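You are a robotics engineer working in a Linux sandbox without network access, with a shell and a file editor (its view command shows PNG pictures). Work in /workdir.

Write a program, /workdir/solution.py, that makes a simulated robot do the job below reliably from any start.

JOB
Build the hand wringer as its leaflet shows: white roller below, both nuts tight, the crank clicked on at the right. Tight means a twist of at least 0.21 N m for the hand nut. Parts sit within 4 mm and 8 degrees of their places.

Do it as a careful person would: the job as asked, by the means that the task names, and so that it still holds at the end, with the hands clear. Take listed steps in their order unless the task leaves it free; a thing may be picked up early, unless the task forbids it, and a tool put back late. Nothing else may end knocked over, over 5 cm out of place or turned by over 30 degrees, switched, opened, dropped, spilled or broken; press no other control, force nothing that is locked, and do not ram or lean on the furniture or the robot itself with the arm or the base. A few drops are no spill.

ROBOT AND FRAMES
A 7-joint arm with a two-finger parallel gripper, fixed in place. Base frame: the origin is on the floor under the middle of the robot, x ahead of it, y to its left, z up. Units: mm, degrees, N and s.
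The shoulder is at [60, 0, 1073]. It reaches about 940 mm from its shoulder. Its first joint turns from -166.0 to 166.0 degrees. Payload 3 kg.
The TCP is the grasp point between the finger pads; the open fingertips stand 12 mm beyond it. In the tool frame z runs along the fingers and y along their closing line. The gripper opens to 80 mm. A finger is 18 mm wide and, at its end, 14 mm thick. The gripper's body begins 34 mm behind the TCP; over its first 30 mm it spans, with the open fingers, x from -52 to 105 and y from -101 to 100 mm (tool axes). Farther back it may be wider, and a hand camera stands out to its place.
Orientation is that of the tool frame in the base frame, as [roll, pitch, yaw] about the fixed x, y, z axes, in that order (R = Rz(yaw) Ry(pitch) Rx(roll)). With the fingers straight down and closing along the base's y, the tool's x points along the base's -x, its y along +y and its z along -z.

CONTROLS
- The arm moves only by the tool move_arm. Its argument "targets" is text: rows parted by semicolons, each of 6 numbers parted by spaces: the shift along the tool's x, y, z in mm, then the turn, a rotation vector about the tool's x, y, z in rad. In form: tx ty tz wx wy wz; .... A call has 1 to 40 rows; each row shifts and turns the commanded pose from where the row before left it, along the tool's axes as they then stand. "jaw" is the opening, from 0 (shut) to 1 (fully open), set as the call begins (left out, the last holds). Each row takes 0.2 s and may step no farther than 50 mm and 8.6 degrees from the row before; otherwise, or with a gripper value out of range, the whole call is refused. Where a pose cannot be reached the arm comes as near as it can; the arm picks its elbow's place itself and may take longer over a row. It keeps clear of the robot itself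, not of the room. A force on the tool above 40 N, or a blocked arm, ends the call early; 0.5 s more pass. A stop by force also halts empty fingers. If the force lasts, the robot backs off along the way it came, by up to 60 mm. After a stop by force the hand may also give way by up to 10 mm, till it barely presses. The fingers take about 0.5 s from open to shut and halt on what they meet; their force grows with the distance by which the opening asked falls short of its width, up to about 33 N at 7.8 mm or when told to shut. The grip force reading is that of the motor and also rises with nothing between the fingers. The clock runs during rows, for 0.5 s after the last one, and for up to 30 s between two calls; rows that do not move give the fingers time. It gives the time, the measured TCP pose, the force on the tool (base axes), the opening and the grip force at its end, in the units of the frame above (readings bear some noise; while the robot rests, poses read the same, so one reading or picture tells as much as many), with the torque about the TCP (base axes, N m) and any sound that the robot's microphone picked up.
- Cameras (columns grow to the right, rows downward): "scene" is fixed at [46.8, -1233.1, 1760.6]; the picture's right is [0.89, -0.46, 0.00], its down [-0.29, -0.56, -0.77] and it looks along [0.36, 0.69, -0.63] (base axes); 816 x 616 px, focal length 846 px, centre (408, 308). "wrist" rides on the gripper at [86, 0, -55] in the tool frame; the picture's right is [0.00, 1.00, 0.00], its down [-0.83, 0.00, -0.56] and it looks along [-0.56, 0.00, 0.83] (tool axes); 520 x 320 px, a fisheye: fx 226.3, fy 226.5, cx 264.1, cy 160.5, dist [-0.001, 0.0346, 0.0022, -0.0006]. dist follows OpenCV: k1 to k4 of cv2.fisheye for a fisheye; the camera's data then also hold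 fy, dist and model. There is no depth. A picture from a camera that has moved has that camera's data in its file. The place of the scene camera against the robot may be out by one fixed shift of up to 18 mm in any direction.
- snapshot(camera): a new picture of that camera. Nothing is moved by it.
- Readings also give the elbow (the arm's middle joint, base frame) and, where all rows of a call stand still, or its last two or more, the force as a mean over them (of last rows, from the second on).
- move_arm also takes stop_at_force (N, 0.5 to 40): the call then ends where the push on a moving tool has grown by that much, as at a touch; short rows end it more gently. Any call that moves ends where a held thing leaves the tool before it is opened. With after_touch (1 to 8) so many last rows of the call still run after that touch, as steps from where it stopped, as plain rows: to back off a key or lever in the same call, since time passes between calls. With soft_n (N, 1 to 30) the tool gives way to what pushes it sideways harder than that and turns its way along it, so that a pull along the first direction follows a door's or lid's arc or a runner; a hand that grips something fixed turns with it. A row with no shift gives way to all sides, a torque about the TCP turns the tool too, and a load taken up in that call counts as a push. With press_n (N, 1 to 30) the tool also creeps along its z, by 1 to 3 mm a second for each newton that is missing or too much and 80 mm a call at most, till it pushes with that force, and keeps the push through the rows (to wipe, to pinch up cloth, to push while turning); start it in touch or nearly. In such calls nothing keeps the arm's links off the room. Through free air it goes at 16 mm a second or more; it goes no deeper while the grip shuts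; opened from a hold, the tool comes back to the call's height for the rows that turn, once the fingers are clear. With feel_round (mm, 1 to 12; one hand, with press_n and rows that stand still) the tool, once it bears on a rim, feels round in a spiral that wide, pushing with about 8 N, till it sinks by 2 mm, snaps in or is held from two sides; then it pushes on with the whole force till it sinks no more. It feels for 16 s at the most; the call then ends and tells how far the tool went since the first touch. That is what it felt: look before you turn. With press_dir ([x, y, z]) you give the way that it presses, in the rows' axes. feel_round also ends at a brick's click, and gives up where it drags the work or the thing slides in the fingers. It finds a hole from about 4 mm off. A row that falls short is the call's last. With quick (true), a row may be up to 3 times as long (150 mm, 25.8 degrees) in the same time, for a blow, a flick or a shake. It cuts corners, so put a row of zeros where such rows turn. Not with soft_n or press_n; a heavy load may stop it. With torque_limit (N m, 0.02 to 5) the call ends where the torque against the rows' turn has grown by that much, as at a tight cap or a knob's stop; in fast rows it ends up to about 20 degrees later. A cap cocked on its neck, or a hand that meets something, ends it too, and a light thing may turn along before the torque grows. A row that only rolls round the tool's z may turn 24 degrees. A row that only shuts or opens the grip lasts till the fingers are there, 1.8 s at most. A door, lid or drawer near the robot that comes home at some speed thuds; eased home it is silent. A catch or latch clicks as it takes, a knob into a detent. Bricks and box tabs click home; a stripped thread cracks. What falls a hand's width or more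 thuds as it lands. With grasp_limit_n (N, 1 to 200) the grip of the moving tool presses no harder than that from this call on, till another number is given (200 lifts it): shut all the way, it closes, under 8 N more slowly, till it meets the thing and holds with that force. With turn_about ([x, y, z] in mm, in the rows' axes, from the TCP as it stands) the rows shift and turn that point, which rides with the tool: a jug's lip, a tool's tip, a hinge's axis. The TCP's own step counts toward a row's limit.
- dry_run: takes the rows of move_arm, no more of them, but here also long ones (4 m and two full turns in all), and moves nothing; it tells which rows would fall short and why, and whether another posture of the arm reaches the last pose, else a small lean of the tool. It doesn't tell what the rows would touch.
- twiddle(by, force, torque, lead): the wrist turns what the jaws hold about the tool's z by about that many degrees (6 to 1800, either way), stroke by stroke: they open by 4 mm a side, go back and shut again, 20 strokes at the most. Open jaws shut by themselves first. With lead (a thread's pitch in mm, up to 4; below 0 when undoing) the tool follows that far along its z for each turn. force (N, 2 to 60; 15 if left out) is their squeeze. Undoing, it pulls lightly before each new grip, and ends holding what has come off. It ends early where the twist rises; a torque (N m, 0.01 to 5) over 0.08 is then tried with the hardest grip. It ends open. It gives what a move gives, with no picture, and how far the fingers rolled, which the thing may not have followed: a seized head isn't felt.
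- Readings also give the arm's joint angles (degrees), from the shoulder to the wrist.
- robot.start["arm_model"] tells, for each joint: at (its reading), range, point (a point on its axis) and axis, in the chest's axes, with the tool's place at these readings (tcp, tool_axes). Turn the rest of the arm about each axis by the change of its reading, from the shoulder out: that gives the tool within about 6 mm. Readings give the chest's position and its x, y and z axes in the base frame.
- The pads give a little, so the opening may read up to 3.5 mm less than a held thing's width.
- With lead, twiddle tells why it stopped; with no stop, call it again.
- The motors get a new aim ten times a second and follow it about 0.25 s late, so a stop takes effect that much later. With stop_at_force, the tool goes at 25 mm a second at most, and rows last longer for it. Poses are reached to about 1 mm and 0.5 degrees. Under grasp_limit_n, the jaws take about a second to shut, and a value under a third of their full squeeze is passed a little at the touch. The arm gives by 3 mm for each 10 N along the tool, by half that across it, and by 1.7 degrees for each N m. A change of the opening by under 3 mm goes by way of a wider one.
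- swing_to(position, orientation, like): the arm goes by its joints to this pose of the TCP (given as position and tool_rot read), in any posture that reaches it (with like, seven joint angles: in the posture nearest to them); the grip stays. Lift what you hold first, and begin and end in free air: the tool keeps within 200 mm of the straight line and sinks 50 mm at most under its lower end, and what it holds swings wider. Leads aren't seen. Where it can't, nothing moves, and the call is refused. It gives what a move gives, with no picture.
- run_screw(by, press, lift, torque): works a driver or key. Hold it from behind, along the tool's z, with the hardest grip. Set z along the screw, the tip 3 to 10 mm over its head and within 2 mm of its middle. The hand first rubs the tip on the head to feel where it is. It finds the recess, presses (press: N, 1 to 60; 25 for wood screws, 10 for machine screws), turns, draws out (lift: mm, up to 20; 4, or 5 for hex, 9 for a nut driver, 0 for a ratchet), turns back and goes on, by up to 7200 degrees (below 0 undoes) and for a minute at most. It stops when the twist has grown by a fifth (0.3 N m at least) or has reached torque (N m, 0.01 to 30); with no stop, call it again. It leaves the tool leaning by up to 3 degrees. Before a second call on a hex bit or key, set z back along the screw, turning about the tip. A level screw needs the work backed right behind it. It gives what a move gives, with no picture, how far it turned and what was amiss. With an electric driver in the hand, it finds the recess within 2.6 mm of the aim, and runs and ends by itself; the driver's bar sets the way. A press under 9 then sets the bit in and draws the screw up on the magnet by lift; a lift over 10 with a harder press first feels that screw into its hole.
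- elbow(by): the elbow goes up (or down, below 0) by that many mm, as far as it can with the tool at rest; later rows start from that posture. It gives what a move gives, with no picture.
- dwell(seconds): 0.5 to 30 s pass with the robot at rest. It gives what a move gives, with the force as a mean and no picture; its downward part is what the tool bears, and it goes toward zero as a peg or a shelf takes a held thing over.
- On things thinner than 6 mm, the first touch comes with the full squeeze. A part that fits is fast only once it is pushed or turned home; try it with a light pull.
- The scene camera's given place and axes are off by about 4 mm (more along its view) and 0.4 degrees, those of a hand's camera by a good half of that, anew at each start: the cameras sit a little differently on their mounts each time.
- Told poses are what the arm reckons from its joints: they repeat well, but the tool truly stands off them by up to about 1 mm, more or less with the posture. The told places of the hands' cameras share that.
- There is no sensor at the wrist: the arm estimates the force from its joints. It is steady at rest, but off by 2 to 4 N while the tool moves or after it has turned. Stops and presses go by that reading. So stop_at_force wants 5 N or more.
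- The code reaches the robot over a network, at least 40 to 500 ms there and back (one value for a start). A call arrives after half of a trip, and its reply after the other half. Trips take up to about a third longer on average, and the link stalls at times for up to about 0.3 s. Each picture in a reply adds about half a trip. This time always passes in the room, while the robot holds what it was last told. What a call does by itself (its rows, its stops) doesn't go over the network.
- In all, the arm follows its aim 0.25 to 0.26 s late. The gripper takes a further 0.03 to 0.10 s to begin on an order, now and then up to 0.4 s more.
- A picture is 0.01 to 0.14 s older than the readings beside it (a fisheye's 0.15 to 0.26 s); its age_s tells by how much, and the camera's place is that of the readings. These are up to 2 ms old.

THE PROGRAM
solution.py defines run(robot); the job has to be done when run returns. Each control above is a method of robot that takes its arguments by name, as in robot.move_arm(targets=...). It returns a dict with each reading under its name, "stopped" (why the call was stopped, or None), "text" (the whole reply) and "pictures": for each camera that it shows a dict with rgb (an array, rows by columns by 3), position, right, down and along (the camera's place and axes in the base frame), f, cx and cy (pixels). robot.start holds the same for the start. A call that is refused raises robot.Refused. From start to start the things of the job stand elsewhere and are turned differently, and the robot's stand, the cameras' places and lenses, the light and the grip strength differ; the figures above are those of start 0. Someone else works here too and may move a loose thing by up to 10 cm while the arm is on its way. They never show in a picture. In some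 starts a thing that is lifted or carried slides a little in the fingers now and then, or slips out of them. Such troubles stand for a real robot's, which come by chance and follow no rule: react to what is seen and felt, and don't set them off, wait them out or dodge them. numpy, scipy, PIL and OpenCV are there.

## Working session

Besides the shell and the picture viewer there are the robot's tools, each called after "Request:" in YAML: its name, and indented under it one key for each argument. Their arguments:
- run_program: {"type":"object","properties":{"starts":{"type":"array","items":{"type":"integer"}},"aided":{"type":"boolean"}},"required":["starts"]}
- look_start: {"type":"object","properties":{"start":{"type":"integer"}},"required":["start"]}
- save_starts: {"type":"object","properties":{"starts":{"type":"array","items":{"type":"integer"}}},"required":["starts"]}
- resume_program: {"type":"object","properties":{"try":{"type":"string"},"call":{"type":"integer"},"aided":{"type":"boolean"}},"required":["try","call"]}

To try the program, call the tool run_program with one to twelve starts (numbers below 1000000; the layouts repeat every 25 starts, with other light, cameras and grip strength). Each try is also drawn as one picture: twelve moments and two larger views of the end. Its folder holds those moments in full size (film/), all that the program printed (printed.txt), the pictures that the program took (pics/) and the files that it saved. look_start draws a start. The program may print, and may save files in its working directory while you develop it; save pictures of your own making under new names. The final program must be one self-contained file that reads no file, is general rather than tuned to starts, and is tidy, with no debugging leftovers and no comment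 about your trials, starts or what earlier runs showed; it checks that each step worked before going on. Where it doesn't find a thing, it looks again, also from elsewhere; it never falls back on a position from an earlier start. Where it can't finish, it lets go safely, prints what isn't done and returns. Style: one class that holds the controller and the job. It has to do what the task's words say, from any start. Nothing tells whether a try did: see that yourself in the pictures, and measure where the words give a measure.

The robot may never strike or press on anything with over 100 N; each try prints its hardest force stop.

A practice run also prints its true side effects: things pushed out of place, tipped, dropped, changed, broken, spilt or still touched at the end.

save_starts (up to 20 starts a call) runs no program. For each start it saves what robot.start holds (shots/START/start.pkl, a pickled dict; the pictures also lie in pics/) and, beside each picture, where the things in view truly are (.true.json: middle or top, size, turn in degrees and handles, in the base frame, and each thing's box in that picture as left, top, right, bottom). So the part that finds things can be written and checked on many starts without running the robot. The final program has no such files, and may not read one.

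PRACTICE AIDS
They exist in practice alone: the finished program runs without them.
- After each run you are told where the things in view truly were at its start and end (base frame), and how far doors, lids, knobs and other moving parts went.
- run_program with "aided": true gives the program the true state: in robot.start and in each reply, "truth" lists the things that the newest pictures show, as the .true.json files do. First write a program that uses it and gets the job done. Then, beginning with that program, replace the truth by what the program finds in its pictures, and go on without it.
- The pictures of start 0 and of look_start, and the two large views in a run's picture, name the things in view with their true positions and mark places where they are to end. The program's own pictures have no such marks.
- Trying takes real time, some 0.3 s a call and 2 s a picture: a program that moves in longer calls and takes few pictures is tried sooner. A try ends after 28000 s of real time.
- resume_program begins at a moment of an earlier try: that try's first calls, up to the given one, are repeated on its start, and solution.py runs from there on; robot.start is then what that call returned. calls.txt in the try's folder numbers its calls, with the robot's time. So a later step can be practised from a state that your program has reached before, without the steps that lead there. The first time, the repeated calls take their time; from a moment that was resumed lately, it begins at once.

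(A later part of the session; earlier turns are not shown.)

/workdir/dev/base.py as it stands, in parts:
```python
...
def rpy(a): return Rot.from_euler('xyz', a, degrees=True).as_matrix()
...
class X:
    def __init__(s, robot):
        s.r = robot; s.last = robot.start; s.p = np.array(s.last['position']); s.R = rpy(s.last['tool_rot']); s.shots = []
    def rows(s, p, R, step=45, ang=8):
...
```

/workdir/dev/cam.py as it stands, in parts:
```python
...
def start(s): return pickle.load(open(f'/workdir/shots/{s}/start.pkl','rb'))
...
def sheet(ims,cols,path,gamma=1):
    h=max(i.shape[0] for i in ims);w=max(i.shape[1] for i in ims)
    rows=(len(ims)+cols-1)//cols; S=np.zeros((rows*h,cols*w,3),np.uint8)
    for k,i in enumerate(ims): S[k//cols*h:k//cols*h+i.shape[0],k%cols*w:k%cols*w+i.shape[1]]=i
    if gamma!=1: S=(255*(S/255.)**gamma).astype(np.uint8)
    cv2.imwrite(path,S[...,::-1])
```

View /workdir/v/a.png

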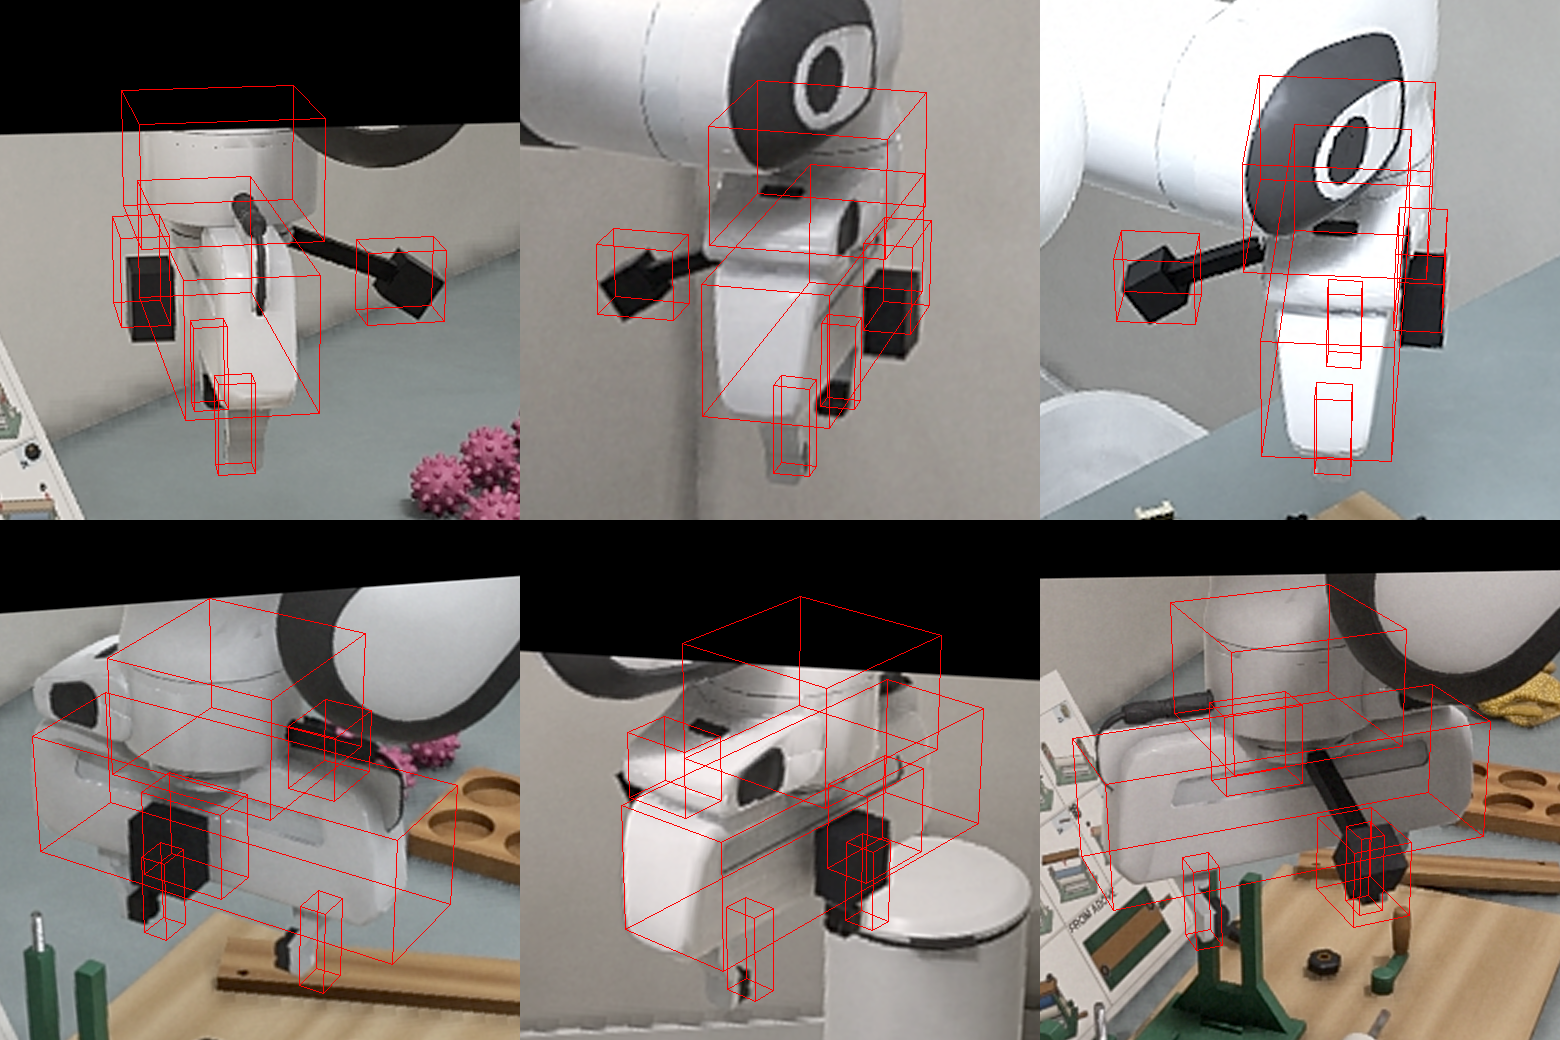

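```bash
mkdir -p /workdir/src && cd /workdir && cat > src/a_geom.py <<'EOF'
"""Builds the hand wringer in the order of its leaflet.

Every part is a small solid model. Its pose, lying or held, comes from fitting the model's edges to
pictures of the hand camera. Grips are chosen by reach and clearance. Lengths are in mm, poses 4 x 4.
"""
import itertools
from types import SimpleNamespace as Record

import cv2
import numpy as np
from scipy import ndimage
from scipy.spatial.transform import Rotation

EX, EY, EZ = np.eye(3)


# ---------------------------------------------------------------- poses

def unit(v):
    v = np.asarray(v, float)
    return v / (np.linalg.norm(v, axis=-1, keepdims=True) + 1e-12)


def pose(at=(0, 0, 0), axes=np.eye(3)):
    T = np.eye(4)
    T[:3, :3], T[:3, 3] = axes, at
    return T


def shift(x=0.0, y=0.0, z=0.0):
    return pose((x, y, z))


def turn(axis, degrees):
    return pose(axes=Rotation.from_rotvec(unit(axis) * np.radians(degrees)).as_matrix())


def twist(step):
    """The pose for a shift and a rotation vector."""
    return pose(step[:3], Rotation.from_rotvec(step[3:]).as_matrix())


def untwist(T):
    return np.r_[T[:3, 3], Rotation.from_matrix(T[:3, :3]).as_rotvec()]


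def inv(T):
    return pose(-T[:3, :3].T @ T[:3, 3], T[:3, :3].T)


def apply(T, points):
    return np.asarray(points, float) @ T[:3, :3].T + T[:3, 3]


def gap(A, B):
    """Distance and angle (degrees) between two poses."""
    step = untwist(inv(A) @ B)
    return np.linalg.norm(step[:3]), np.degrees(np.linalg.norm(step[3:]))


def between(A, B, share):
    step = untwist(inv(A) @ B)
    return A @ twist(step * share)


def aimed(z, x, at=(0, 0, 0)):
    """The pose with this z axis and its x axis as near to x as can be."""
    z = unit(z)
    x = unit(np.asarray(x, float) - np.dot(x, z) * z)
    return pose(at, np.column_stack([x, np.cross(z, x), z]))


def angle(a, b):
    return np.degrees(np.arccos(np.clip(np.dot(unit(a), unit(b)), -1, 1)))


def heading(v):
    return np.degrees(np.arctan2(v[1], v[0]))


# ---------------------------------------------------------------- solids

def prism(outline, low, high, axis=2, smooth=False):
    """A convex outline (counter-clockwise) drawn out along an axis."""
    outline = np.asarray(outline, float)
    order = np.argsort([(axis + 1) % 3, (axis + 2) % 3, axis])
    lift = lambda flat, level: np.c_[flat, np.full(len(flat), level)][:, order]
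    foot, top, along = lift(outline, low), lift(outline, high), np.eye(3)[axis]
    side = unit(np.cross(np.roll(foot, -1, 0) - foot, along))
    edges = []
    for i in range(len(outline)):
        j = (i + 1) % len(outline)
        edges += [(foot[i], foot[j], side[i], -along, False), (top[i], top[j], side[i], along, False),
                  (foot[j], top[j], side[i], side[j], smooth)]
    return Record(corners=np.r_[foot, top], edges=edges, normals=np.r_[side, [-along, along]],
                  levels=np.r_[(side * foot).sum(1), -low, high])


def box(x0, x1, y0, y1, z0, z1):
    (x0, x1), (y0, y1) = sorted((x0, x1)), sorted((y0, y1))
    return prism([(x0, y0), (x1, y0), (x1, y1), (x0, y1)], z0, z1)


def rod(radius, low, high, at=(0, 0), axis=2, sides=24):
    a = np.arange(sides) * 2 * np.pi / sides
    return prism(np.c_[np.cos(a), np.sin(a)] * radius + at, low, high, axis, smooth=sides > 8)


def solid(pieces, bores=(), spacing=1.5):
    """A union of convex pieces, with points along its true edges and along the rims of its bores."""
    body = Record(pieces=pieces, normals=np.concatenate([p.normals for p in pieces]),
                  levels=np.concatenate([p.levels for p in pieces]),
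                  first=np.cumsum([0] + [len(p.levels) for p in pieces[:-1]]),
                  corners=np.concatenate([p.corners for p in pieces]))
    rows = []
    for is_rim, group in enumerate((pieces, bores)):
        for a, b, n1, n2, smooth in (edge for piece in group for edge in piece.edges):
            if is_rim and smooth:
                continue
            count = max(1, round(np.linalg.norm(b - a) / spacing))
            rows += [np.r_[a + (b - a) * (k + 0.5) / count, unit(b - a), n2 if is_rim else n1, n2, smooth, is_rim]
                     for k in range(count)]
    rows = np.array(rows)
    at, n1, n2 = rows[:, :3], rows[:, 6:9], rows[:, 9:12]
    across = unit(n1 - n2)
    covered = [inside(body, at + 0.1 * d) for d in (across, -across, unit(n1 + n2))]
    flush = (covered[0] != covered[1]) & ~covered[2]
    rows = rows[~(flush | (covered[0] & covered[1])) | (rows[:, 13] > 0)]
    body.points, body.tangents, body.n1, body.n2 = (rows[:, k:k + 3] for k in (0, 3, 6, 9))
    body.smooth, body.rim = rows[:, 12] > 0, rows[:, 13] > 0
    return body


def inside(body, points):
    return (np.maximum.reduceat(points @ body.normals.T - body.levels, body.first, 1) < 0).any(1)


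def blocked(body, eye, points, reach):
    """Which rays from the eye to the points meet the body within reach (1 is at the point)."""
    rate = ((points - eye) @ body.normals.T).astype(np.float32)
    rate[np.abs(rate) < 1e-6] = 1e-6
    t = (body.levels - body.normals @ eye).astype(np.float32) / rate
    enter = np.maximum.reduceat(np.where(rate < 0, t, 0), body.first, 1)
    leave = np.minimum.reduceat(np.where(rate > 0, t, np.inf), body.first, 1)
    return (enter < np.minimum(leave, np.reshape(reach, (-1, 1)))).any(1)
EOF
cat > dev/fitdev.py <<'EOF'
import sys; sys.path.insert(0,'/workdir/src')
from a_geom import *
import pickle, cam as C
def mkview(s):
    c=s['pic']; R=np.column_stack([c['right'],c['down'],c['along']]); R=Rotation.from_matrix(R).as_matrix()
    v=Record(eye=pose(c['position'],R),f=np.array([c['f'],c.get('fy',c['f'])]),c=np.array([c['cx'],c['cy']])+OFF,k=c.get('dist'),rgb=c['rgb'],img=cv2.GaussianBlur(c['rgb'].astype(np.float32),(0,0),.6),tool=pose(s['p'],s['R']),width=s['width'])
    v.told=v.eye.copy()
    m=np.ones(v.rgb.shape[:2],np.uint8); w=s['width']/2
    for b in [box(-21,21,y,y+10,-60,-33) for y in range(-105,105,10)]+[box(-10,10,g*(w-.5),g*(w+16),-8,13) for g in(1,-1)]+[prism(np.array([(w+2,-8),(w+6,-36),(w+29,-36),(w+29,-26),(w+18,-8)])[::g]*(g,1),-12,12,0) for g in(1,-1)]:
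        cv2.fillConvexPoly(m,cv2.convexHull(np.round(proj(v,apply(v.tool,b.corners))).astype(np.int32)),0)
    yy,xx=np.indices(m.shape); m[np.hypot(xx-v.c[0],yy-v.c[1])>256]=0
    v.free=cv2.erode(m,np.ones((9,9),np.uint8),borderValue=0)
    return v
OFF=np.array([-.5,-.5])
def proj(v,P):
    q=apply(inv(v.eye),P); r=np.hypot(q[...,0],q[...,1])+1e-9; t=np.arctan2(r,q[...,2]); k=v.k
    td=t*(1+k[0]*t**2+k[1]*t**4+k[2]*t**6+k[3]*t**8)
    return v.c+v.f*q[...,:2]*(td/r)[...,None]
def visible(body,T,v):
    eye=apply(inv(T),v.eye[:3,3]); d=eye-body.points
    a=(d*body.n1).sum(1)>0; b=(d*body.n2).sum(1)>0
    i=np.flatnonzero(np.where(body.smooth,a!=b,a|b))
    L=np.linalg.norm(d[i],axis=1)
    i=i[~blocked(body,eye,body.points[i],1-.5/L)]
    uv=proj(v,apply(T,body.points[i])); h,w=v.free.shape
    ok=v.free[np.clip(np.round(uv[:,1]).astype(int),0,h-1),np.clip(np.round(uv[:,0]).astype(int),0,w-1)]>0
    return i[ok]
def measure(body,T,v,reach):
    i=visible(body,T,v)
    if len(i)<3: return None
    P=apply(T,body.points[i]); uv=proj(v,P); t=unit(proj(v,P+.1*body.tangents[i]@T[:3,:3].T)-uv); n=np.c_[t[:,1],-t[:,0]]
    s=np.arange(-reach-1,reach+1.01,.5)
    prof=0
    for a in(-1,0,1):
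        q=(uv[:,None]+s[None,:,None]*n[:,None]+a*t[:,None]).astype(np.float32)
        prof=prof+cv2.remap(v.img,q[...,0],q[...,1],cv2.INTER_CUBIC)/3
    g=np.linalg.norm(prof[:,2:]-prof[:,:-2],axis=2); s=s[2:-2]
    l,m,r=g[:,:-2],g[:,1:-1],g[:,2:]
    pk=(m>=l)&(m>r); off=s+.25*(l-r)/np.minimum(l-2*m+r,-1e-6)
    sc=pk*m*np.exp(-.5*(s/(reach*.6))**2); j=sc.argmax(1); k=np.arange(len(i))
    st=m[k,j]*pk[k,j]
    return i,uv+n*np.clip(off[k,j],-reach,reach)[:,None],n,st**2/(st**2+8**2)
def overlay(v,items,centre,w,px=400,gamma=.6):
    d=unit(centre-v.eye[:3,3]); L=np.linalg.norm(centre-v.eye[:3,3])
    ex=unit(np.cross(v.eye[:3,1] if abs(d[2])>.95 else -EZ,d)); ey=np.cross(d,ex)
    a=(np.arange(px)+.5)*w/px-w/2
    uv=proj(v,centre+a[None,:,None]*ex+a[:,None,None]*ey).astype(np.float32)
    im=cv2.remap(v.rgb,uv[...,0],uv[...,1],cv2.INTER_CUBIC); im=(255*(im/255.)**gamma).astype(np.uint8)
    for body,T in items:
        q=apply(T,body.points[visible(body,T,v)])-v.eye[:3,3]
        q=q[q@d>1]
        for x,y in ((np.c_[q@ex,q@ey]/(q@d)[:,None]*L+w/2)*px/w).astype(int):
            if 0<=x<px-1 and 0<=y<px-1: im[y:y+2,x:x+2]=(255,0,255)
    return im
def rawsolid(make,d,ref=None):
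    """points of make(d) that correspond to the points of ref"""
    pieces,bores=make(d)
    E=[e for p in list(pieces)+list(bores) for e in p.edges]
    A=np.array([e[0] for e in E]);B=np.array([e[1] for e in E])
    return A,B
def bind(make,d,body):
    A,B=rawsolid(make,d); D=B-A; idx=[];tt=[]
    for p,t in zip(body.points,body.tangents):
        u=np.clip(((p-A)*D).sum(1)/(D*D).sum(1),0,1); e=np.linalg.norm(A+u[:,None]*D-p,axis=1)+np.linalg.norm(unit(D)-t,axis=1); j=e.argmin(); idx.append(j);tt.append(u[j])
    idx=np.array(idx);tt=np.array(tt)[:,None]
    def pts(d2):
        A,B=rawsolid(make,d2); return A[idx]+(B[idx]-A[idx])*tt
    return pts
def bundle(make,dims,free,cases,fixes,reaches=(6,4,3,2,2,1.5),spacing=1.5,calib=True,verbose=True,prior=(50,50,50,1,1,1),dimprior=3):
    """cases: list of Record(T, views, key); fixes: dict key->4x4"""
    keys=list(fixes); nd=len(free); N=nd+6*len(cases)+6*len(keys); d0=dict(dims)
    for c in cases:
        if not hasattr(c,'T0'): c.T0=c.T.copy()
    for reach in reaches:
        body=solid(*make(Record(**dims)),spacing=spacing); pts=bind(make,Record(**dims),body)
        dP=[(pts(Record(**{**dims,k:dims[k]+.01}))-body.points)/.01 for k in free]
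        J=[];r=[];W=[]
        for ci,c in enumerate(cases):
            for v in c.views:
                v.eye=v.told@fixes[c.key]; m=measure(body,c.T,v,reach)
                if m is None: continue
                i,tg,n,w=m; P=apply(c.T,body.points[i]); uv=proj(v,P)
                G=np.stack([((proj(v,P+.01*e)-uv)*n).sum(1)/.01 for e in np.eye(3)],1)
                j=np.zeros((len(i),N),np.float32)
                for k in range(nd): j[:,k]=(G*(dP[k][i]@c.T[:3,:3].T)).sum(1)
                j[:,nd+6*ci:nd+6*ci+6]=np.c_[G,np.cross(P-c.T[:3,3],G)]
                if calib:
                    o=nd+6*len(cases)+6*keys.index(c.key); Rm=v.eye[:3,:3]
                    j[:,o:o+6]=-np.c_[G@Rm,np.cross(P-v.eye[:3,3],G)@Rm]
                J.append(j);r.append(((tg-uv)*n).sum(1));W.append(w)
        J=np.concatenate(J);r=np.concatenate(r);W=np.concatenate(W)
        sg=np.r_[[dimprior]*nd,np.concatenate([getattr(c,'prior',prior) for c in cases]),[2,2,2,.005,.005,.005]*len(keys)]
        x0=np.r_[[d0[k]-dims[k] for k in free],np.concatenate([np.r_[c.T0[:3,3]-c.T[:3,3],Rotation.from_matrix(c.T0[:3,:3]@c.T[:3,:3].T).as_rotvec()] for c in cases]),np.concatenate([-untwist(fixes[k])*calib for k in keys])]
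        x=np.zeros(N)
        for it in range(8):
            e=r-J@x; w=W/(1+(e/(reach*(.6 if it<2 else .25)))**2)**2*.3
            H=(J.T*w)@J+np.diag(sg**-2.); x=np.linalg.solve(H,J.T@(w*r)+x0/sg**2)
        for k in range(nd): dims[free[k]]+=x[k]
        for ci,c in enumerate(cases):
            s=x[nd+6*ci:nd+6*ci+6]; c.T=pose(c.T[:3,3]+s[:3],Rotation.from_rotvec(s[3:]).as_matrix()@c.T[:3,:3])
        for ki,k in enumerate(keys):
            o=nd+6*len(cases)+6*ki; fixes[k]=fixes[k]@twist(x[o:o+6])
        e=r-J@x
    for c in cases:
        for v in c.views: v.eye=v.told@fixes[c.key]
    if verbose:
        sd=np.sqrt(np.diag(np.linalg.inv(H)))
        print('n',len(r),'wrms %.3f'%np.sqrt((w*e*e).sum()/w.sum()),' '.join('%s=%.2f(%.2f)'%(k,dims[k],sd[i]) for i,k in enumerate(free)))
    return solid(*make(Record(**dims)),spacing=spacing)
def show(T): return np.round(np.r_[T[:3,3],Rotation.from_matrix(T[:3,:3]).as_euler('xyz',degrees=True)],2)
np.set_printoptions(suppress=True,linewidth=200,precision=2)
FR=dict(bx=145,by=65,bz=10,x0=122,x1=138,y0=13,y1=27,top=160,sill=40,gz=45,gy=57,gx0=122.1,gx1=137.9,sx=130,sy=20,sr=4,st=187,rx0=40,rx1=80,ry0=29,ry1=32,rz=13,ex0=101,ex1=104,ey=20)
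def mkframe(d):
    P=[box(-d.bx,d.bx,-d.by,d.by,0,d.bz)]
    for s in(1,-1):
        P+=[box(s*d.x0,s*d.x1,-d.y0,d.y0,d.bz,d.sill),rod(d.sr,d.top,d.st,(s*d.sx,s*d.sy)),box(s*d.ex0,s*d.ex1,-d.ey,d.ey,d.bz,d.rz)]
        for g in(1,-1):
            P+=[box(s*d.x0,s*d.x1,g*d.y0,g*d.y1,d.bz,d.top),prism((np.array([(d.y1,d.bz),(d.gy,d.bz),(d.y1,d.gz)])*(g,1))[::g],*sorted((s*d.gx0,s*d.gx1)),0),box(s*d.rx0,s*d.rx1,g*d.ry0,g*d.ry1,d.bz,d.rz)]
    return P,[]
EOF
cd dev && cat > f1.py <<'EOF'
from fitdev import *
S=pickle.load(open('../runs/005_start12/shots.pkl','rb'))
V=[mkview(S[i]) for i in range(10,19)]
c=Record(T=pose((434,392,742))@turn(EZ,-45),views=V,key=0,prior=(5,5,5,.002,.002,.1)); fx={0:np.eye(4)}
d=dict(FR)
b=bundle(mkframe,d,[],[c],fx,spacing=3,reaches=(8,6,4))
b=bundle(mkframe,d,[k for k in d if k not in('bx','by')],[c],fx,spacing=2,reaches=(6,5,4,3,3,2,2,1.5))
print(show(c.T),show(fx[0]))
W=lambda *p:apply(c.T,p)
it=[(b,c.T)]
C.sheet([overlay(V[0],it,W(0,0,0),330,520),overlay(V[2],it,W(-130,0,150),100,520),overlay(V[5],it,W(130,0,100),170,520),overlay(V[7],it,W(-130,0,90),220,520),overlay(V[8],it,W(-130,0,90),220,520),overlay(V[4],it,W(130,0,160),90,520)],3,'../v/a.png')
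EOF
time python3 f1.py; python3 -c "
from cam import *
from base import rpy
np.set_printoptions(precision=3,suppress=True)
for s in range(6):
    d=start(s);c=d['pictures']['wrist'];R=rpy(d['tool_rot']);print(R.T@(c['position']-d['position']),R.T@c['along'],c['cx'],c['cy'],c['f'],c['dist'])
"
```

```text
n 10393 wrms 0.573 
n 15341 wrms 0.221 bz=9.63(0.55) x0=117.29(0.12) x1=132.63(0.12) y0=13.80(0.08) y1=27.51(0.08) top=155.93(0.56) sill=41.67(0.62) gz=53.37(0.72) gy=58.43(0.35) gx0=117.73(0.29) gx1=133.19(0.32) sx=131.15(0.22) sy=20.55(0.23) sr=2.95(0.17) st=182.85(0.64) rx0=40.06(0.70) rx1=79.88(1.16) ry0=31.64(0.22) ry1=32.21(0.21) rz=11.53(0.57) ex0=100.74(0.30) ex1=100.97(0.31) ey=20.00(0.93)
[434.64 391.49 743.53   0.06  -0.05 -45.02] [ 0.67 -1.99 -6.33 -0.05 -0.1  -0.01]
[ 85.6   0.4 -54.1] [-0.563  0.001  0.827] 264.1 160.5 226.3 [-0.001  0.035  0.002 -0.001]
[ 85.401   0.357 -53.901] [-0.562 -0.001  0.827] 264.1 160.5 226.3 [-0.001  0.035  0.002 -0.001]
[ 85.801  -0.35  -54.   ] [-0.561  0.     0.828] 264.1 160.5 226.3 [-0.001  0.035  0.002 -0.001]
[ 85.7   0.3 -54.2] [-0.562  0.001  0.827] 264.1 160.5 226.3 [-0.001  0.035  0.002 -0.001]
[ 85.9   0.  -53.8] [-0.562  0.     0.827] 264.1 160.5 226.3 [-0.001  0.035  0.002 -0.001]
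[ 85.4     0.045 -54.   ] [-0.563  0.     0.827] 264.1 160.5 226.3 [-0.001  0.035  0.002 -0.001]
real	0m6.343s
user	0m10.045s
sys	0m0.308s
```

View /workdir/v/a.png

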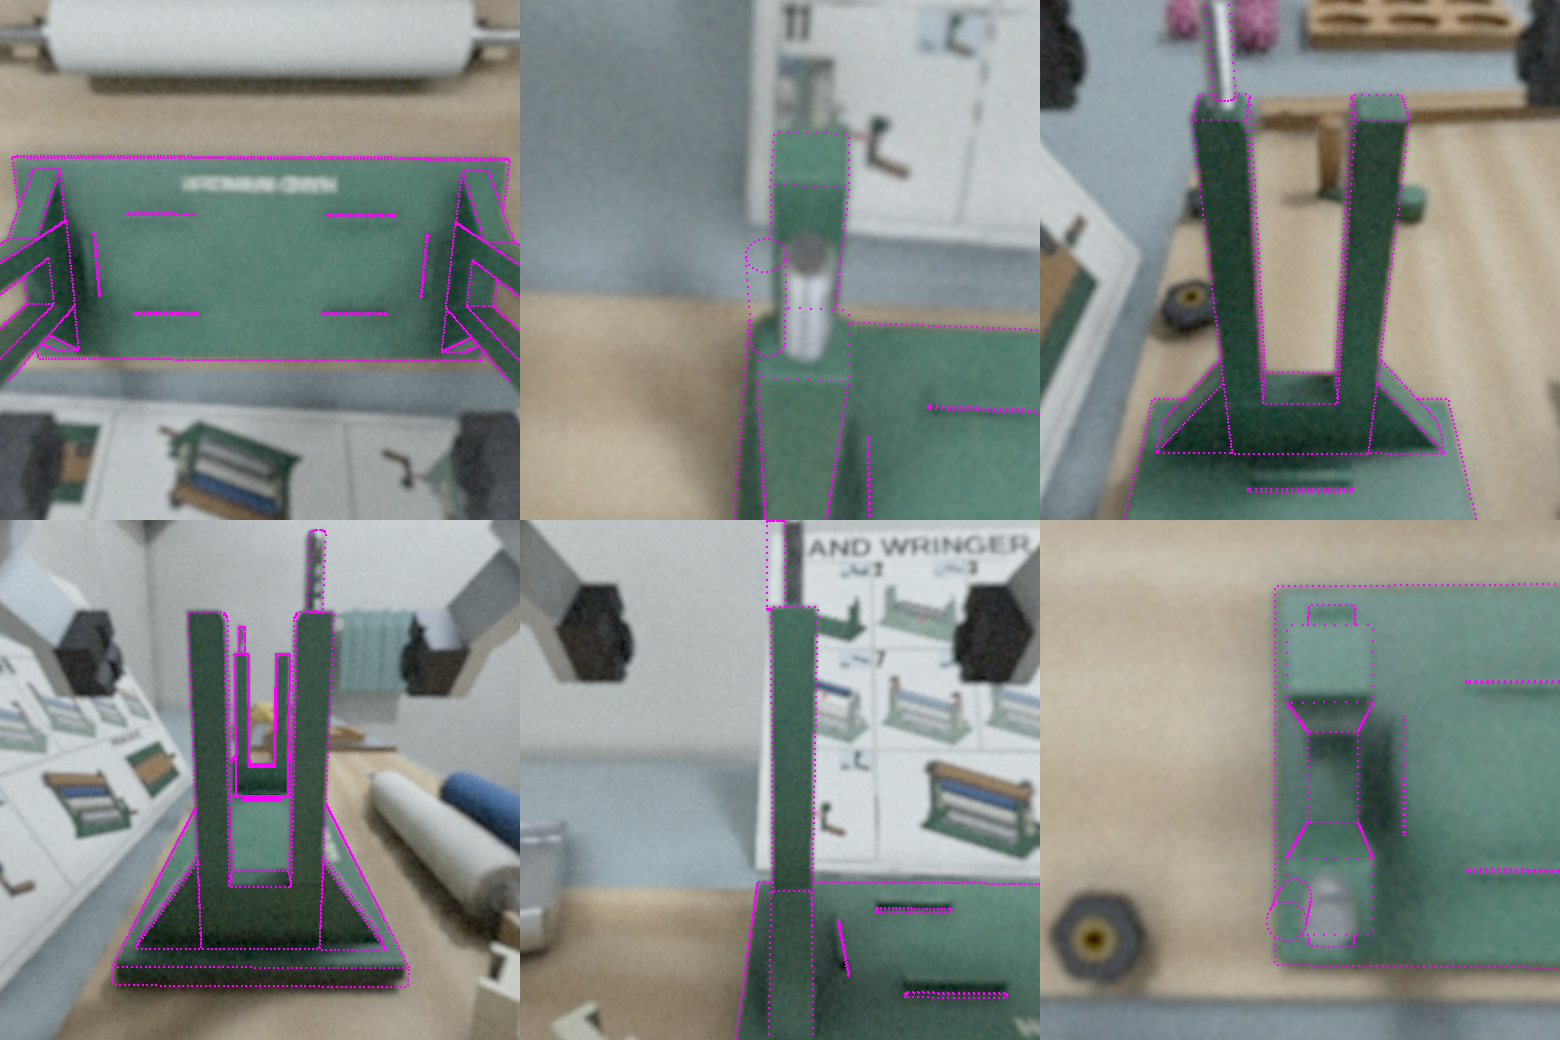

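```bash
cd /workdir/dev && python3 - <<'EOF'
import re
s=open('fitdev.py').read()
s=s.replace("img=cv2.GaussianBlur(c['rgb'].astype(np.float32),(0,0),.6)","img=cv2.GaussianBlur((c['rgb'].astype(np.float32)/255)**GAMMA[0],(0,0),.6)")
s=s.replace("OFF=np.array","GAMMA=[2.2]\nOFF=np.array")
s=s.replace("st=m[k,j]*pk[k,j]","pg=255*np.maximum(prof,0)**(1/GAMMA[0]); st=np.linalg.norm(pg[k,j+3]-pg[k,j+1],axis=1)*pk[k,j]")
s=re.sub(r"FR=dict\(.*\)","FR=dict(bx=145,by=65,bz=12,x0=117,x1=133,y0=13.5,y1=27.5,top=158,sill=43,gz=55,gy=59,gx0=117.01,gx1=132.99,sx=125,sy=20.5,sr=4,st=187,rx0=40,rx1=80,ry0=29.5,ry1=32,rz=15,ex0=101.5,ex1=104,ey=20,cy=2,cz=3)",s)
s=s.replace("box(s*d.x0,s*d.x1,g*d.y0,g*d.y1,d.bz,d.top),","prism((np.array([(d.y0,d.bz),(d.y1,d.bz),(d.y1,d.top),(d.y0+d.cy,d.top),(d.y0,d.top-d.cz)])*(g,1))[::g],*sorted((s*d.x0,s*d.x1)),0),")
open('fitdev.py','w').write(s)
EOF
cat > f1.py <<'EOF'
from fitdev import *
import fitdev
S=pickle.load(open('../runs/005_start12/shots.pkl','rb'))
for g in (1,1.5,2.2):
    GAMMA[0]=g
    V=[mkview(S[i]) for i in range(10,19)]
    c=Record(T=pose((434,392,742))@turn(EZ,-45),views=V,key=0,prior=(5,5,5,.002,.002,.1)); fx={0:np.eye(4)}
    d=dict(FR)
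    b=bundle(mkframe,d,[],[c],fx,spacing=3,reaches=(8,6,4,3),verbose=False)
    b=bundle(mkframe,d,[k for k in d if k not in('st','gx0','gx1')],[c],fx,spacing=1.5,reaches=(3,3,2,2,1.5))
    print(g,show(c.T),show(fx[0]))
W=lambda *p:apply(c.T,p)
it=[(b,c.T)]
C.sheet([overlay(V[2],[],W(-125,0,160),60,400),overlay(V[5],[],W(125,0,160),70,400),overlay(V[7],it,W(-125,0,165),70,400),overlay(V[8],it,W(-125,0,165),70,400)],4,'../v/a.png')
EOF
time python3 f1.py
```

```text
n 20663 wrms 0.211 bx=144.43(0.16) by=64.46(0.08) bz=12.83(0.31) x0=117.26(0.10) x1=132.59(0.10) y0=13.71(0.07) y1=27.47(0.07) top=158.46(0.31) sill=44.28(0.41) gz=56.57(0.46) gy=58.15(0.29) sx=125.11(0.13) sy=20.67(0.14) sr=3.29(0.09) rx0=40.11(0.69) rx1=79.79(1.09) ry0=30.15(0.14) ry1=31.46(0.20) rz=13.92(0.36) ex0=101.05(0.25) ex1=104.36(0.26) ey=19.98(0.71) cy=1.53(0.22) cz=4.42(0.72)
1 [434.53 391.35 741.    -0.01  -0.07 -45.02] [ 0.74 -1.99 -6.24 -0.05 -0.11 -0.01]
n 20707 wrms 0.208 bx=144.62(0.16) by=64.57(0.08) bz=13.16(0.30) x0=117.14(0.10) x1=132.66(0.10) y0=13.49(0.07) y1=27.68(0.06) top=158.76(0.30) sill=44.74(0.39) gz=56.88(0.45) gy=58.37(0.29) sx=125.14(0.15) sy=20.64(0.15) sr=3.36(0.10) rx0=40.10(0.66) rx1=79.70(1.06) ry0=30.31(0.14) ry1=31.29(0.20) rz=13.54(0.35) ex0=101.09(0.24) ex1=103.43(0.31) ey=20.07(0.75) cy=1.79(0.22) cz=3.98(0.62)
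1.5 [434.57 391.36 740.92  -0.    -0.06 -45.01] [ 0.7  -1.95 -6.3  -0.05 -0.1  -0.  ]
n 18274 wrms 0.199 bx=144.91(0.16) by=64.68(0.09) bz=14.79(0.30) x0=117.11(0.09) x1=132.73(0.11) y0=13.23(0.07) y1=27.92(0.07) top=160.33(0.30) sill=46.44(0.39) gz=58.43(0.45) gy=58.75(0.30) sx=125.18(0.17) sy=20.55(0.15) sr=3.63(0.11) rx0=40.05(0.95) rx1=79.79(1.62) ry0=30.40(0.21) ry1=31.38(0.31) rz=15.00(3.00) ex0=101.01(0.36) ex1=103.29(0.42) ey=20.11(1.70) cy=1.78(0.25) cz=3.98(0.61)
2.2 [434.64 391.36 739.49   0.01  -0.08 -45.  ] [ 0.75 -2.01 -6.35 -0.06 -0.11 -0.01]
real	0m16.003s
user	0m25.671s
sys	0m0.192s
```

View /workdir/v/a.png

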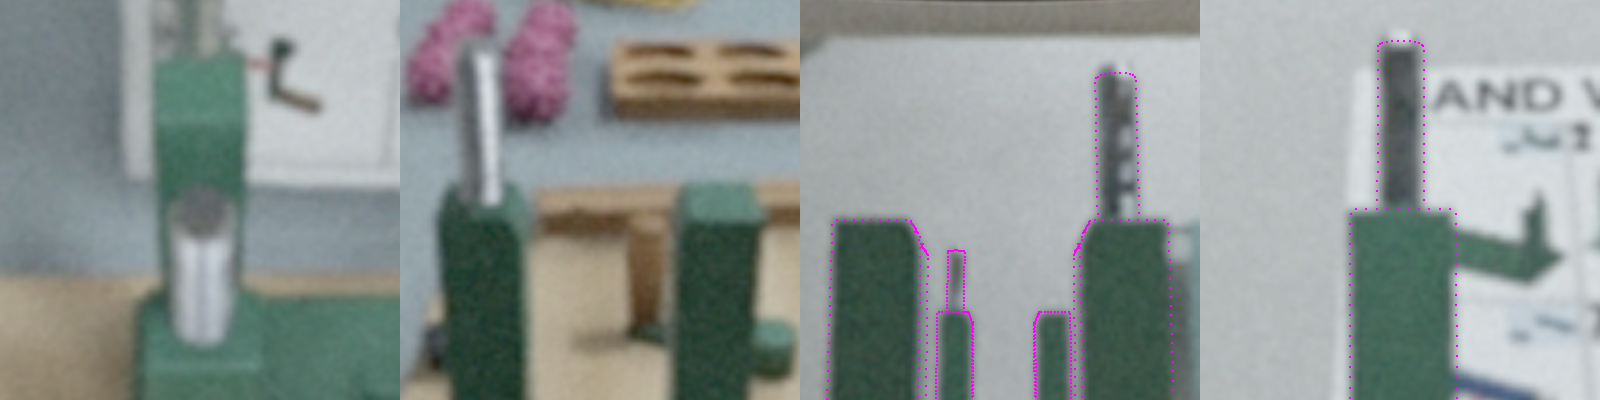

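```bash
cd /workdir && cat > src/c_arm.py <<'EOF'
from a_geom import *  # BUILD


# ---------------------------------------------------------------- kinematics

def read_arm(start):
    model = start["arm_model"]
    chest = pose(start["chest position"], np.transpose(start["chest axes"]))
    tool = chest @ pose(model["tcp"], np.transpose(model["tool_axes"]))
    axes = unit(np.array(model["axis"]) @ chest[:3, :3].T)
    cross = np.array([np.cross(np.eye(3), a) for a in axes])
    low, high = np.transpose(model["range"])
    return Record(at=np.array(model["at"]), points=apply(chest, model["point"]), axes=axes, cross=cross,
                  tool=twist(untwist(tool)), low=np.maximum(low, [-999, -999, -999, 30, -999, -999, -999]), high=high)


def forward(arm, joints):
    """Tool poses, joint points and joint axes for rows of joint angles."""
    a = np.radians(np.atleast_2d(joints) - arm.at)
    R, p = np.tile(np.eye(3), (len(a), 1, 1)), np.zeros((len(a), 3))
    points, axes = np.empty((2, len(a), 7, 3))
    for i, K in enumerate(arm.cross):
        points[:, i], axes[:, i] = R @ arm.points[i] + p, R @ arm.axes[i]
        R = R @ (np.eye(3) + np.sin(a[:, i, None, None]) * K + (1 - np.cos(a[:, i, None, None])) * (K @ K))
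        p = points[:, i] - R @ arm.points[i]
    T = np.tile(np.eye(4), (len(a), 1, 1))
    T[:, :3, :3], T[:, :3, 3] = R, p
    return T @ arm.tool, points, axes


def solve(arm, targets, seeds, rounds=12, free=(1, 1, 1, 1, 1, 1, 1), spare=0.0, wrap=False):
    """Damped least squares from the seeds. Gives the joint angles and how far each pose is missed."""
    targets = np.reshape(targets, (-1, 4, 4))
    q = np.array(np.broadcast_to(seeds, (len(targets), 7)), float)
    lever = 200.0
    for k in range(rounds + 1):
        T, points, axes = forward(arm, q)
        spin = Rotation.from_matrix(targets[:, :3, :3] @ T[:, :3, :3].transpose(0, 2, 1)).as_rotvec()
        error = np.c_[targets[:, :3, 3] - T[:, :3, 3], lever * spin]
        miss = np.linalg.norm(error, axis=1)
        if k == rounds or miss.max() < 0.05:
            break
        J = np.concatenate([np.cross(axes, T[:, None, :3, 3] - points), lever * axes], 2) * np.reshape(free, (7, 1))
        error *= np.minimum(1, 120 / (miss + 1e-9))[:, None]
        damping = (20 + 15 * np.minimum(miss, 120))[:, None, None] * np.eye(6)
        q += np.degrees(J @ np.linalg.solve(J.transpose(0, 2, 1) @ J + damping, error[..., None]))[..., 0]
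        count = 6 if wrap else 7
        q[:, :count] = np.clip(q, arm.low + spare, arm.high - spare)[:, :count]
    if wrap:
        middle = (arm.low[6] + arm.high[6]) / 2
        q[:, 6] = (q[:, 6] - middle + 180) % 360 - 180 + middle
    return q, miss


def postures(arm, targets):
    """Elbow-up joint angles for each pose, and the degrees left to the nearest limit (below 0: out of reach)."""
    targets = np.reshape(targets, (-1, 4, 4))
    wrist = targets[:, :3, 3] - 207 * targets[:, :3, 2] - arm.points[1]
    seeds = np.tile([0.0, 20, 0, 110, 0, 50, 0], (len(targets), 1))
    seeds[:, 0] = heading(wrist.T)
    q, miss = solve(arm, targets, seeds, 30, free=(1, 1, 0, 1, 1, 1, 1), wrap=True)
    return q, np.where(miss < 0.5, leeway(arm, q), -miss)


def leeway(arm, q):
    return np.minimum(q - arm.low, arm.high - q).min(-1)
EOF
cd dev && cat > k1.py <<'EOF'
from fitdev import *
from c_arm import *
import re,time
st=C.start(12); arm=read_arm(st)
S=pickle.load(open('../runs/005_start12/shots.pkl','rb'))
Q=[];P=[]
for l in open('../runs/005_start12/printed.txt'):
    if l.startswith('go'):
        g=re.findall(r'\[([^\]]*)\]',l); Q.append(eval('['+g[-1]+']')); P.append(np.array(g[0].split(),float)+np.array(g[1].split(),float))
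Q=np.array(Q);P=np.array(P)
T=forward(arm,Q)[0]
print('fk err',np.abs(T[:,:3,3]-P).max(0))
for i in list(range(1,45,3))+list(range(60,66)):
    q=Q[i-1]
    for s in np.linspace(0,1,30)[1:]:
        q,m=solve(arm,between(T[i-1],T[i],s),q,4); q=q[0]
    print(i,Q[i],np.round(q-Q[i]),np.round(postures(arm,T[i])[0][0]))
t=time.time();print(postures(arm,T)[1].round());print(time.time()-t)
for r in (270,300,350,400,500,600,700,750,800,850,880):
    out=[]
    for z in(750,850,1000):
        for tilt in (-30,0,30):
            q,l=postures(arm,pose((60+r,0,z))@turn(EY,-tilt)@aimed(-EZ,-EX)); out.append('%4.0f/%4.0f'%(l[0],q[0,5]))
        out.append('|')
    print(r,' '.join(out))
EOF
python3 k1.py
```

```text
fk err [1.04 1.01 0.95]
1 [ 64.5  -1.  -17.9 119.4  -0.3  61.6   1.8] [ 4. -0. -4. -0. -0.  0.  0.] [ 47.  -1.   0. 119.   0.  62.   2.]
4 [ 48.3  27.2  -6.  105.   14.2  15.4 -14.1] [-2. -0.  2.  0. -2. -0.  1.] [ 42.  27.   0. 105.   7.  15.  -9.]
7 [48.1 31.1 -7.3 94.8  5.4 47.8 -6.1] [ 0.  0. -0. -0.  0.  0. -0.] [42. 31.  0. 95.  0. 48. -3.]
10 [61.8 40.8 -4.  78.7  5.1 70.5 11.4] [ 0.  0. -0.  0.  0.  0. -0.] [59. 41.  0. 79.  2. 70. 13.]
13 [ 52.6  33.4  -6.7 107.8   7.1  24.4  -3.4] [-1. -0.  1.  0. -2. -0.  1.] [ 46.  33.   0. 108.  -1.  24.   2.]
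16 [59.1 37.6 -4.2 78.5  8.2 98.   8.7] [-2. -0.  2.  0. -1. -0.  1.] [56. 38.  0. 79.  6. 98. 10.]
19 [ 47.7  37.4 -15.7  80.5   2.1  96.8 -13.1] [-2. -0.  2.  0. -1. -0.  1.] [36. 36.  0. 80. -5. 97. -8.]
22 [ 67.4  11.5 -26.6 127.9 -14.7  42.   96.8] [-3. -0.  3. -0. -1.  0.  1.] [ 41.  10.   0. 127. -22.  43. 102.]
25 [  66.    11.   -14.6  127.1   25.5   43.5 -102.1] [ 1.  0. -1. -0.  0.  0. -0.] [  52.   11.    0.  127.   22.   42. -100.]
28 [127.1  51.  -60.7 108.2  10.9  61.  108.9] [-10. -10.  12.   0. -15.  -1.  10.] [  74.   29.    0.  107.  -35.   68. -221.]
31 [ 155.9  -31.6 -100.7  147.  -117.9   33.2  108.4] [ 2.  4. -2. -1.  0. -4.  3.] [ 75.  13.   0. 155.  41. -28. -12.]
34 [ 122.6  -53.7 -105.3  142.8  -78.1   51.1   32. ] [-0. -1.  0. -0. -0.  1.  0.] [ 27.  12.   0. 150.   2.  16. -20.]
37 [ 123.4  -53.6 -116.2  132.7  -28.3   48.3   74.2] [-0. -1.  0. -0. -1.  0.  0.] [ 13.  22.   0. 132.  37.  52.  28.]
40 [ 111.6  -82.2 -102.1  134.4  -67.2   68.8  -77.1] [-1. -4.  1. -0. -3.  4.  1.] [  18.   16.    0.  138.   34.   43. -145.]
43 [ 95.2  62.3 -21.2  30.3  15.3 119.7  -9.4] [  69. -117.  -74.   72.  -55.  -19.   43.] [ 89.  61.   0.  31.  -1. 119.  -5.]
60 [ 62.1   9.8  31.8 120.4   4.6  44.9 -54.8] [ 2. -0. -2. -0.  0.  0. -0.] [ 93.   8.   0. 120.  12.  46. -60.]
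61 [ 57.8  -0.7  25.7 128.    0.2  86.6   0.2] [ 1.  0. -1. -0. -0. -0.  0.] [ 84.  -1.   0. 128.  -0.  87.   0.]
62 [ 62.7  24.7  19.9 131.9  -9.2  59.8   6.7] [-3.  0.  2. -0. -1.  0.  1.] [ 83.  23.   0. 132.   0.  59.  -1.]
63 [102.7  11.1 -26.9 160.6 -64.2   2.8 107.4] [-5. -0.  5. -0. -2.  1.  2.] [ 74.  10.   0. 159. -74.   7. 114.]
64 [ 97.1  16.1 -28.9 154.3 -95.6 -10.1  82.9] [ 1.  0. -1.  0.  0. -0. -0.] [ 84.  11.   0. 169.   1. -10.  -1.]
65 [  85.1   21.8  -19.3  144.  -121.5  -20.    57.4] [ 3.  0. -3.  1.  3. -1. -3.] [  93.   10.    0.  159.   73.    7. -113.]
[ 36.  55.  51.  48.  48.  51.  61.  65.  64.  61.  49.  44.  69.  57.  70.  56.  49.  51.  50.  50.  47.  20.  17.  21.  49.  47.  49. -14. -12. -13.  22.   5.  22.  28.  24.  28.  44.  42.  44.
  38.  36.  39.  39.   1.  -3.  54.  55.  59.  71.  65.  67.  53.  45.  41.  45.  29.  37.  49.  47.  52.  54.  46.  42.   5.   5.  15.   6.   5.   6.  18.  21.  22.  21.  21.  21.  21.  23.  32.
  31.]
0.02909064292907715
270   18/  36    1/ -11 -124/ -33 |   15/  54  -62/  18 -454/  14 |   21/  82    2/  58 -223/  57 |
300   23/  39    5/  -7 -123/ -33 |   20/  55    0/  17 -125/ -33 |   26/  81    7/  54 -187/  35 |
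350   32/  44   13/  -1 -104/ -33 |   30/  58    9/  19  -32/ -33 |   35/  81   14/  50  -65/  13 |
400   42/  49   21/   5  -70/ -33 |   39/  61   18/  21    3/ -30 |   45/  83   23/  49    3/   7 |
500   60/  60   40/  16    0/ -33 |   61/  70   36/  28   13/ -20 |   66/  88   41/  50   20/   6 |
600   46/  74   59/  27   13/ -20 |   56/  81   58/  36   23/ -10 |   50/  98   62/  55   39/   9 |
700  -44/  99   46/  40   25/  -8 |  -32/ 107   57/  48   33/   0 |  -55/ 119   56/  64   49/  16 |
750  -99/  96   37/  49   33/  -0 |  -91/ 104   43/  56   39/   6 | -102/ 114   37/  71   54/  21 |
800 -152/  92  -19/  68   35/   8 | -140/ 100   13/  69   46/  13 | -152/ 110  -27/  88   57/  27 |
850 -217/  90 -102/  65   24/  19 | -203/  97  -88/  73   37/  22 | -212/ 107  -95/  83   38/  34 |
880 -255/  88 -141/  63  -40/  32 | -240/  95 -119/  70   19/  31 | -247/ 105 -124/  80   21/  42 |
```

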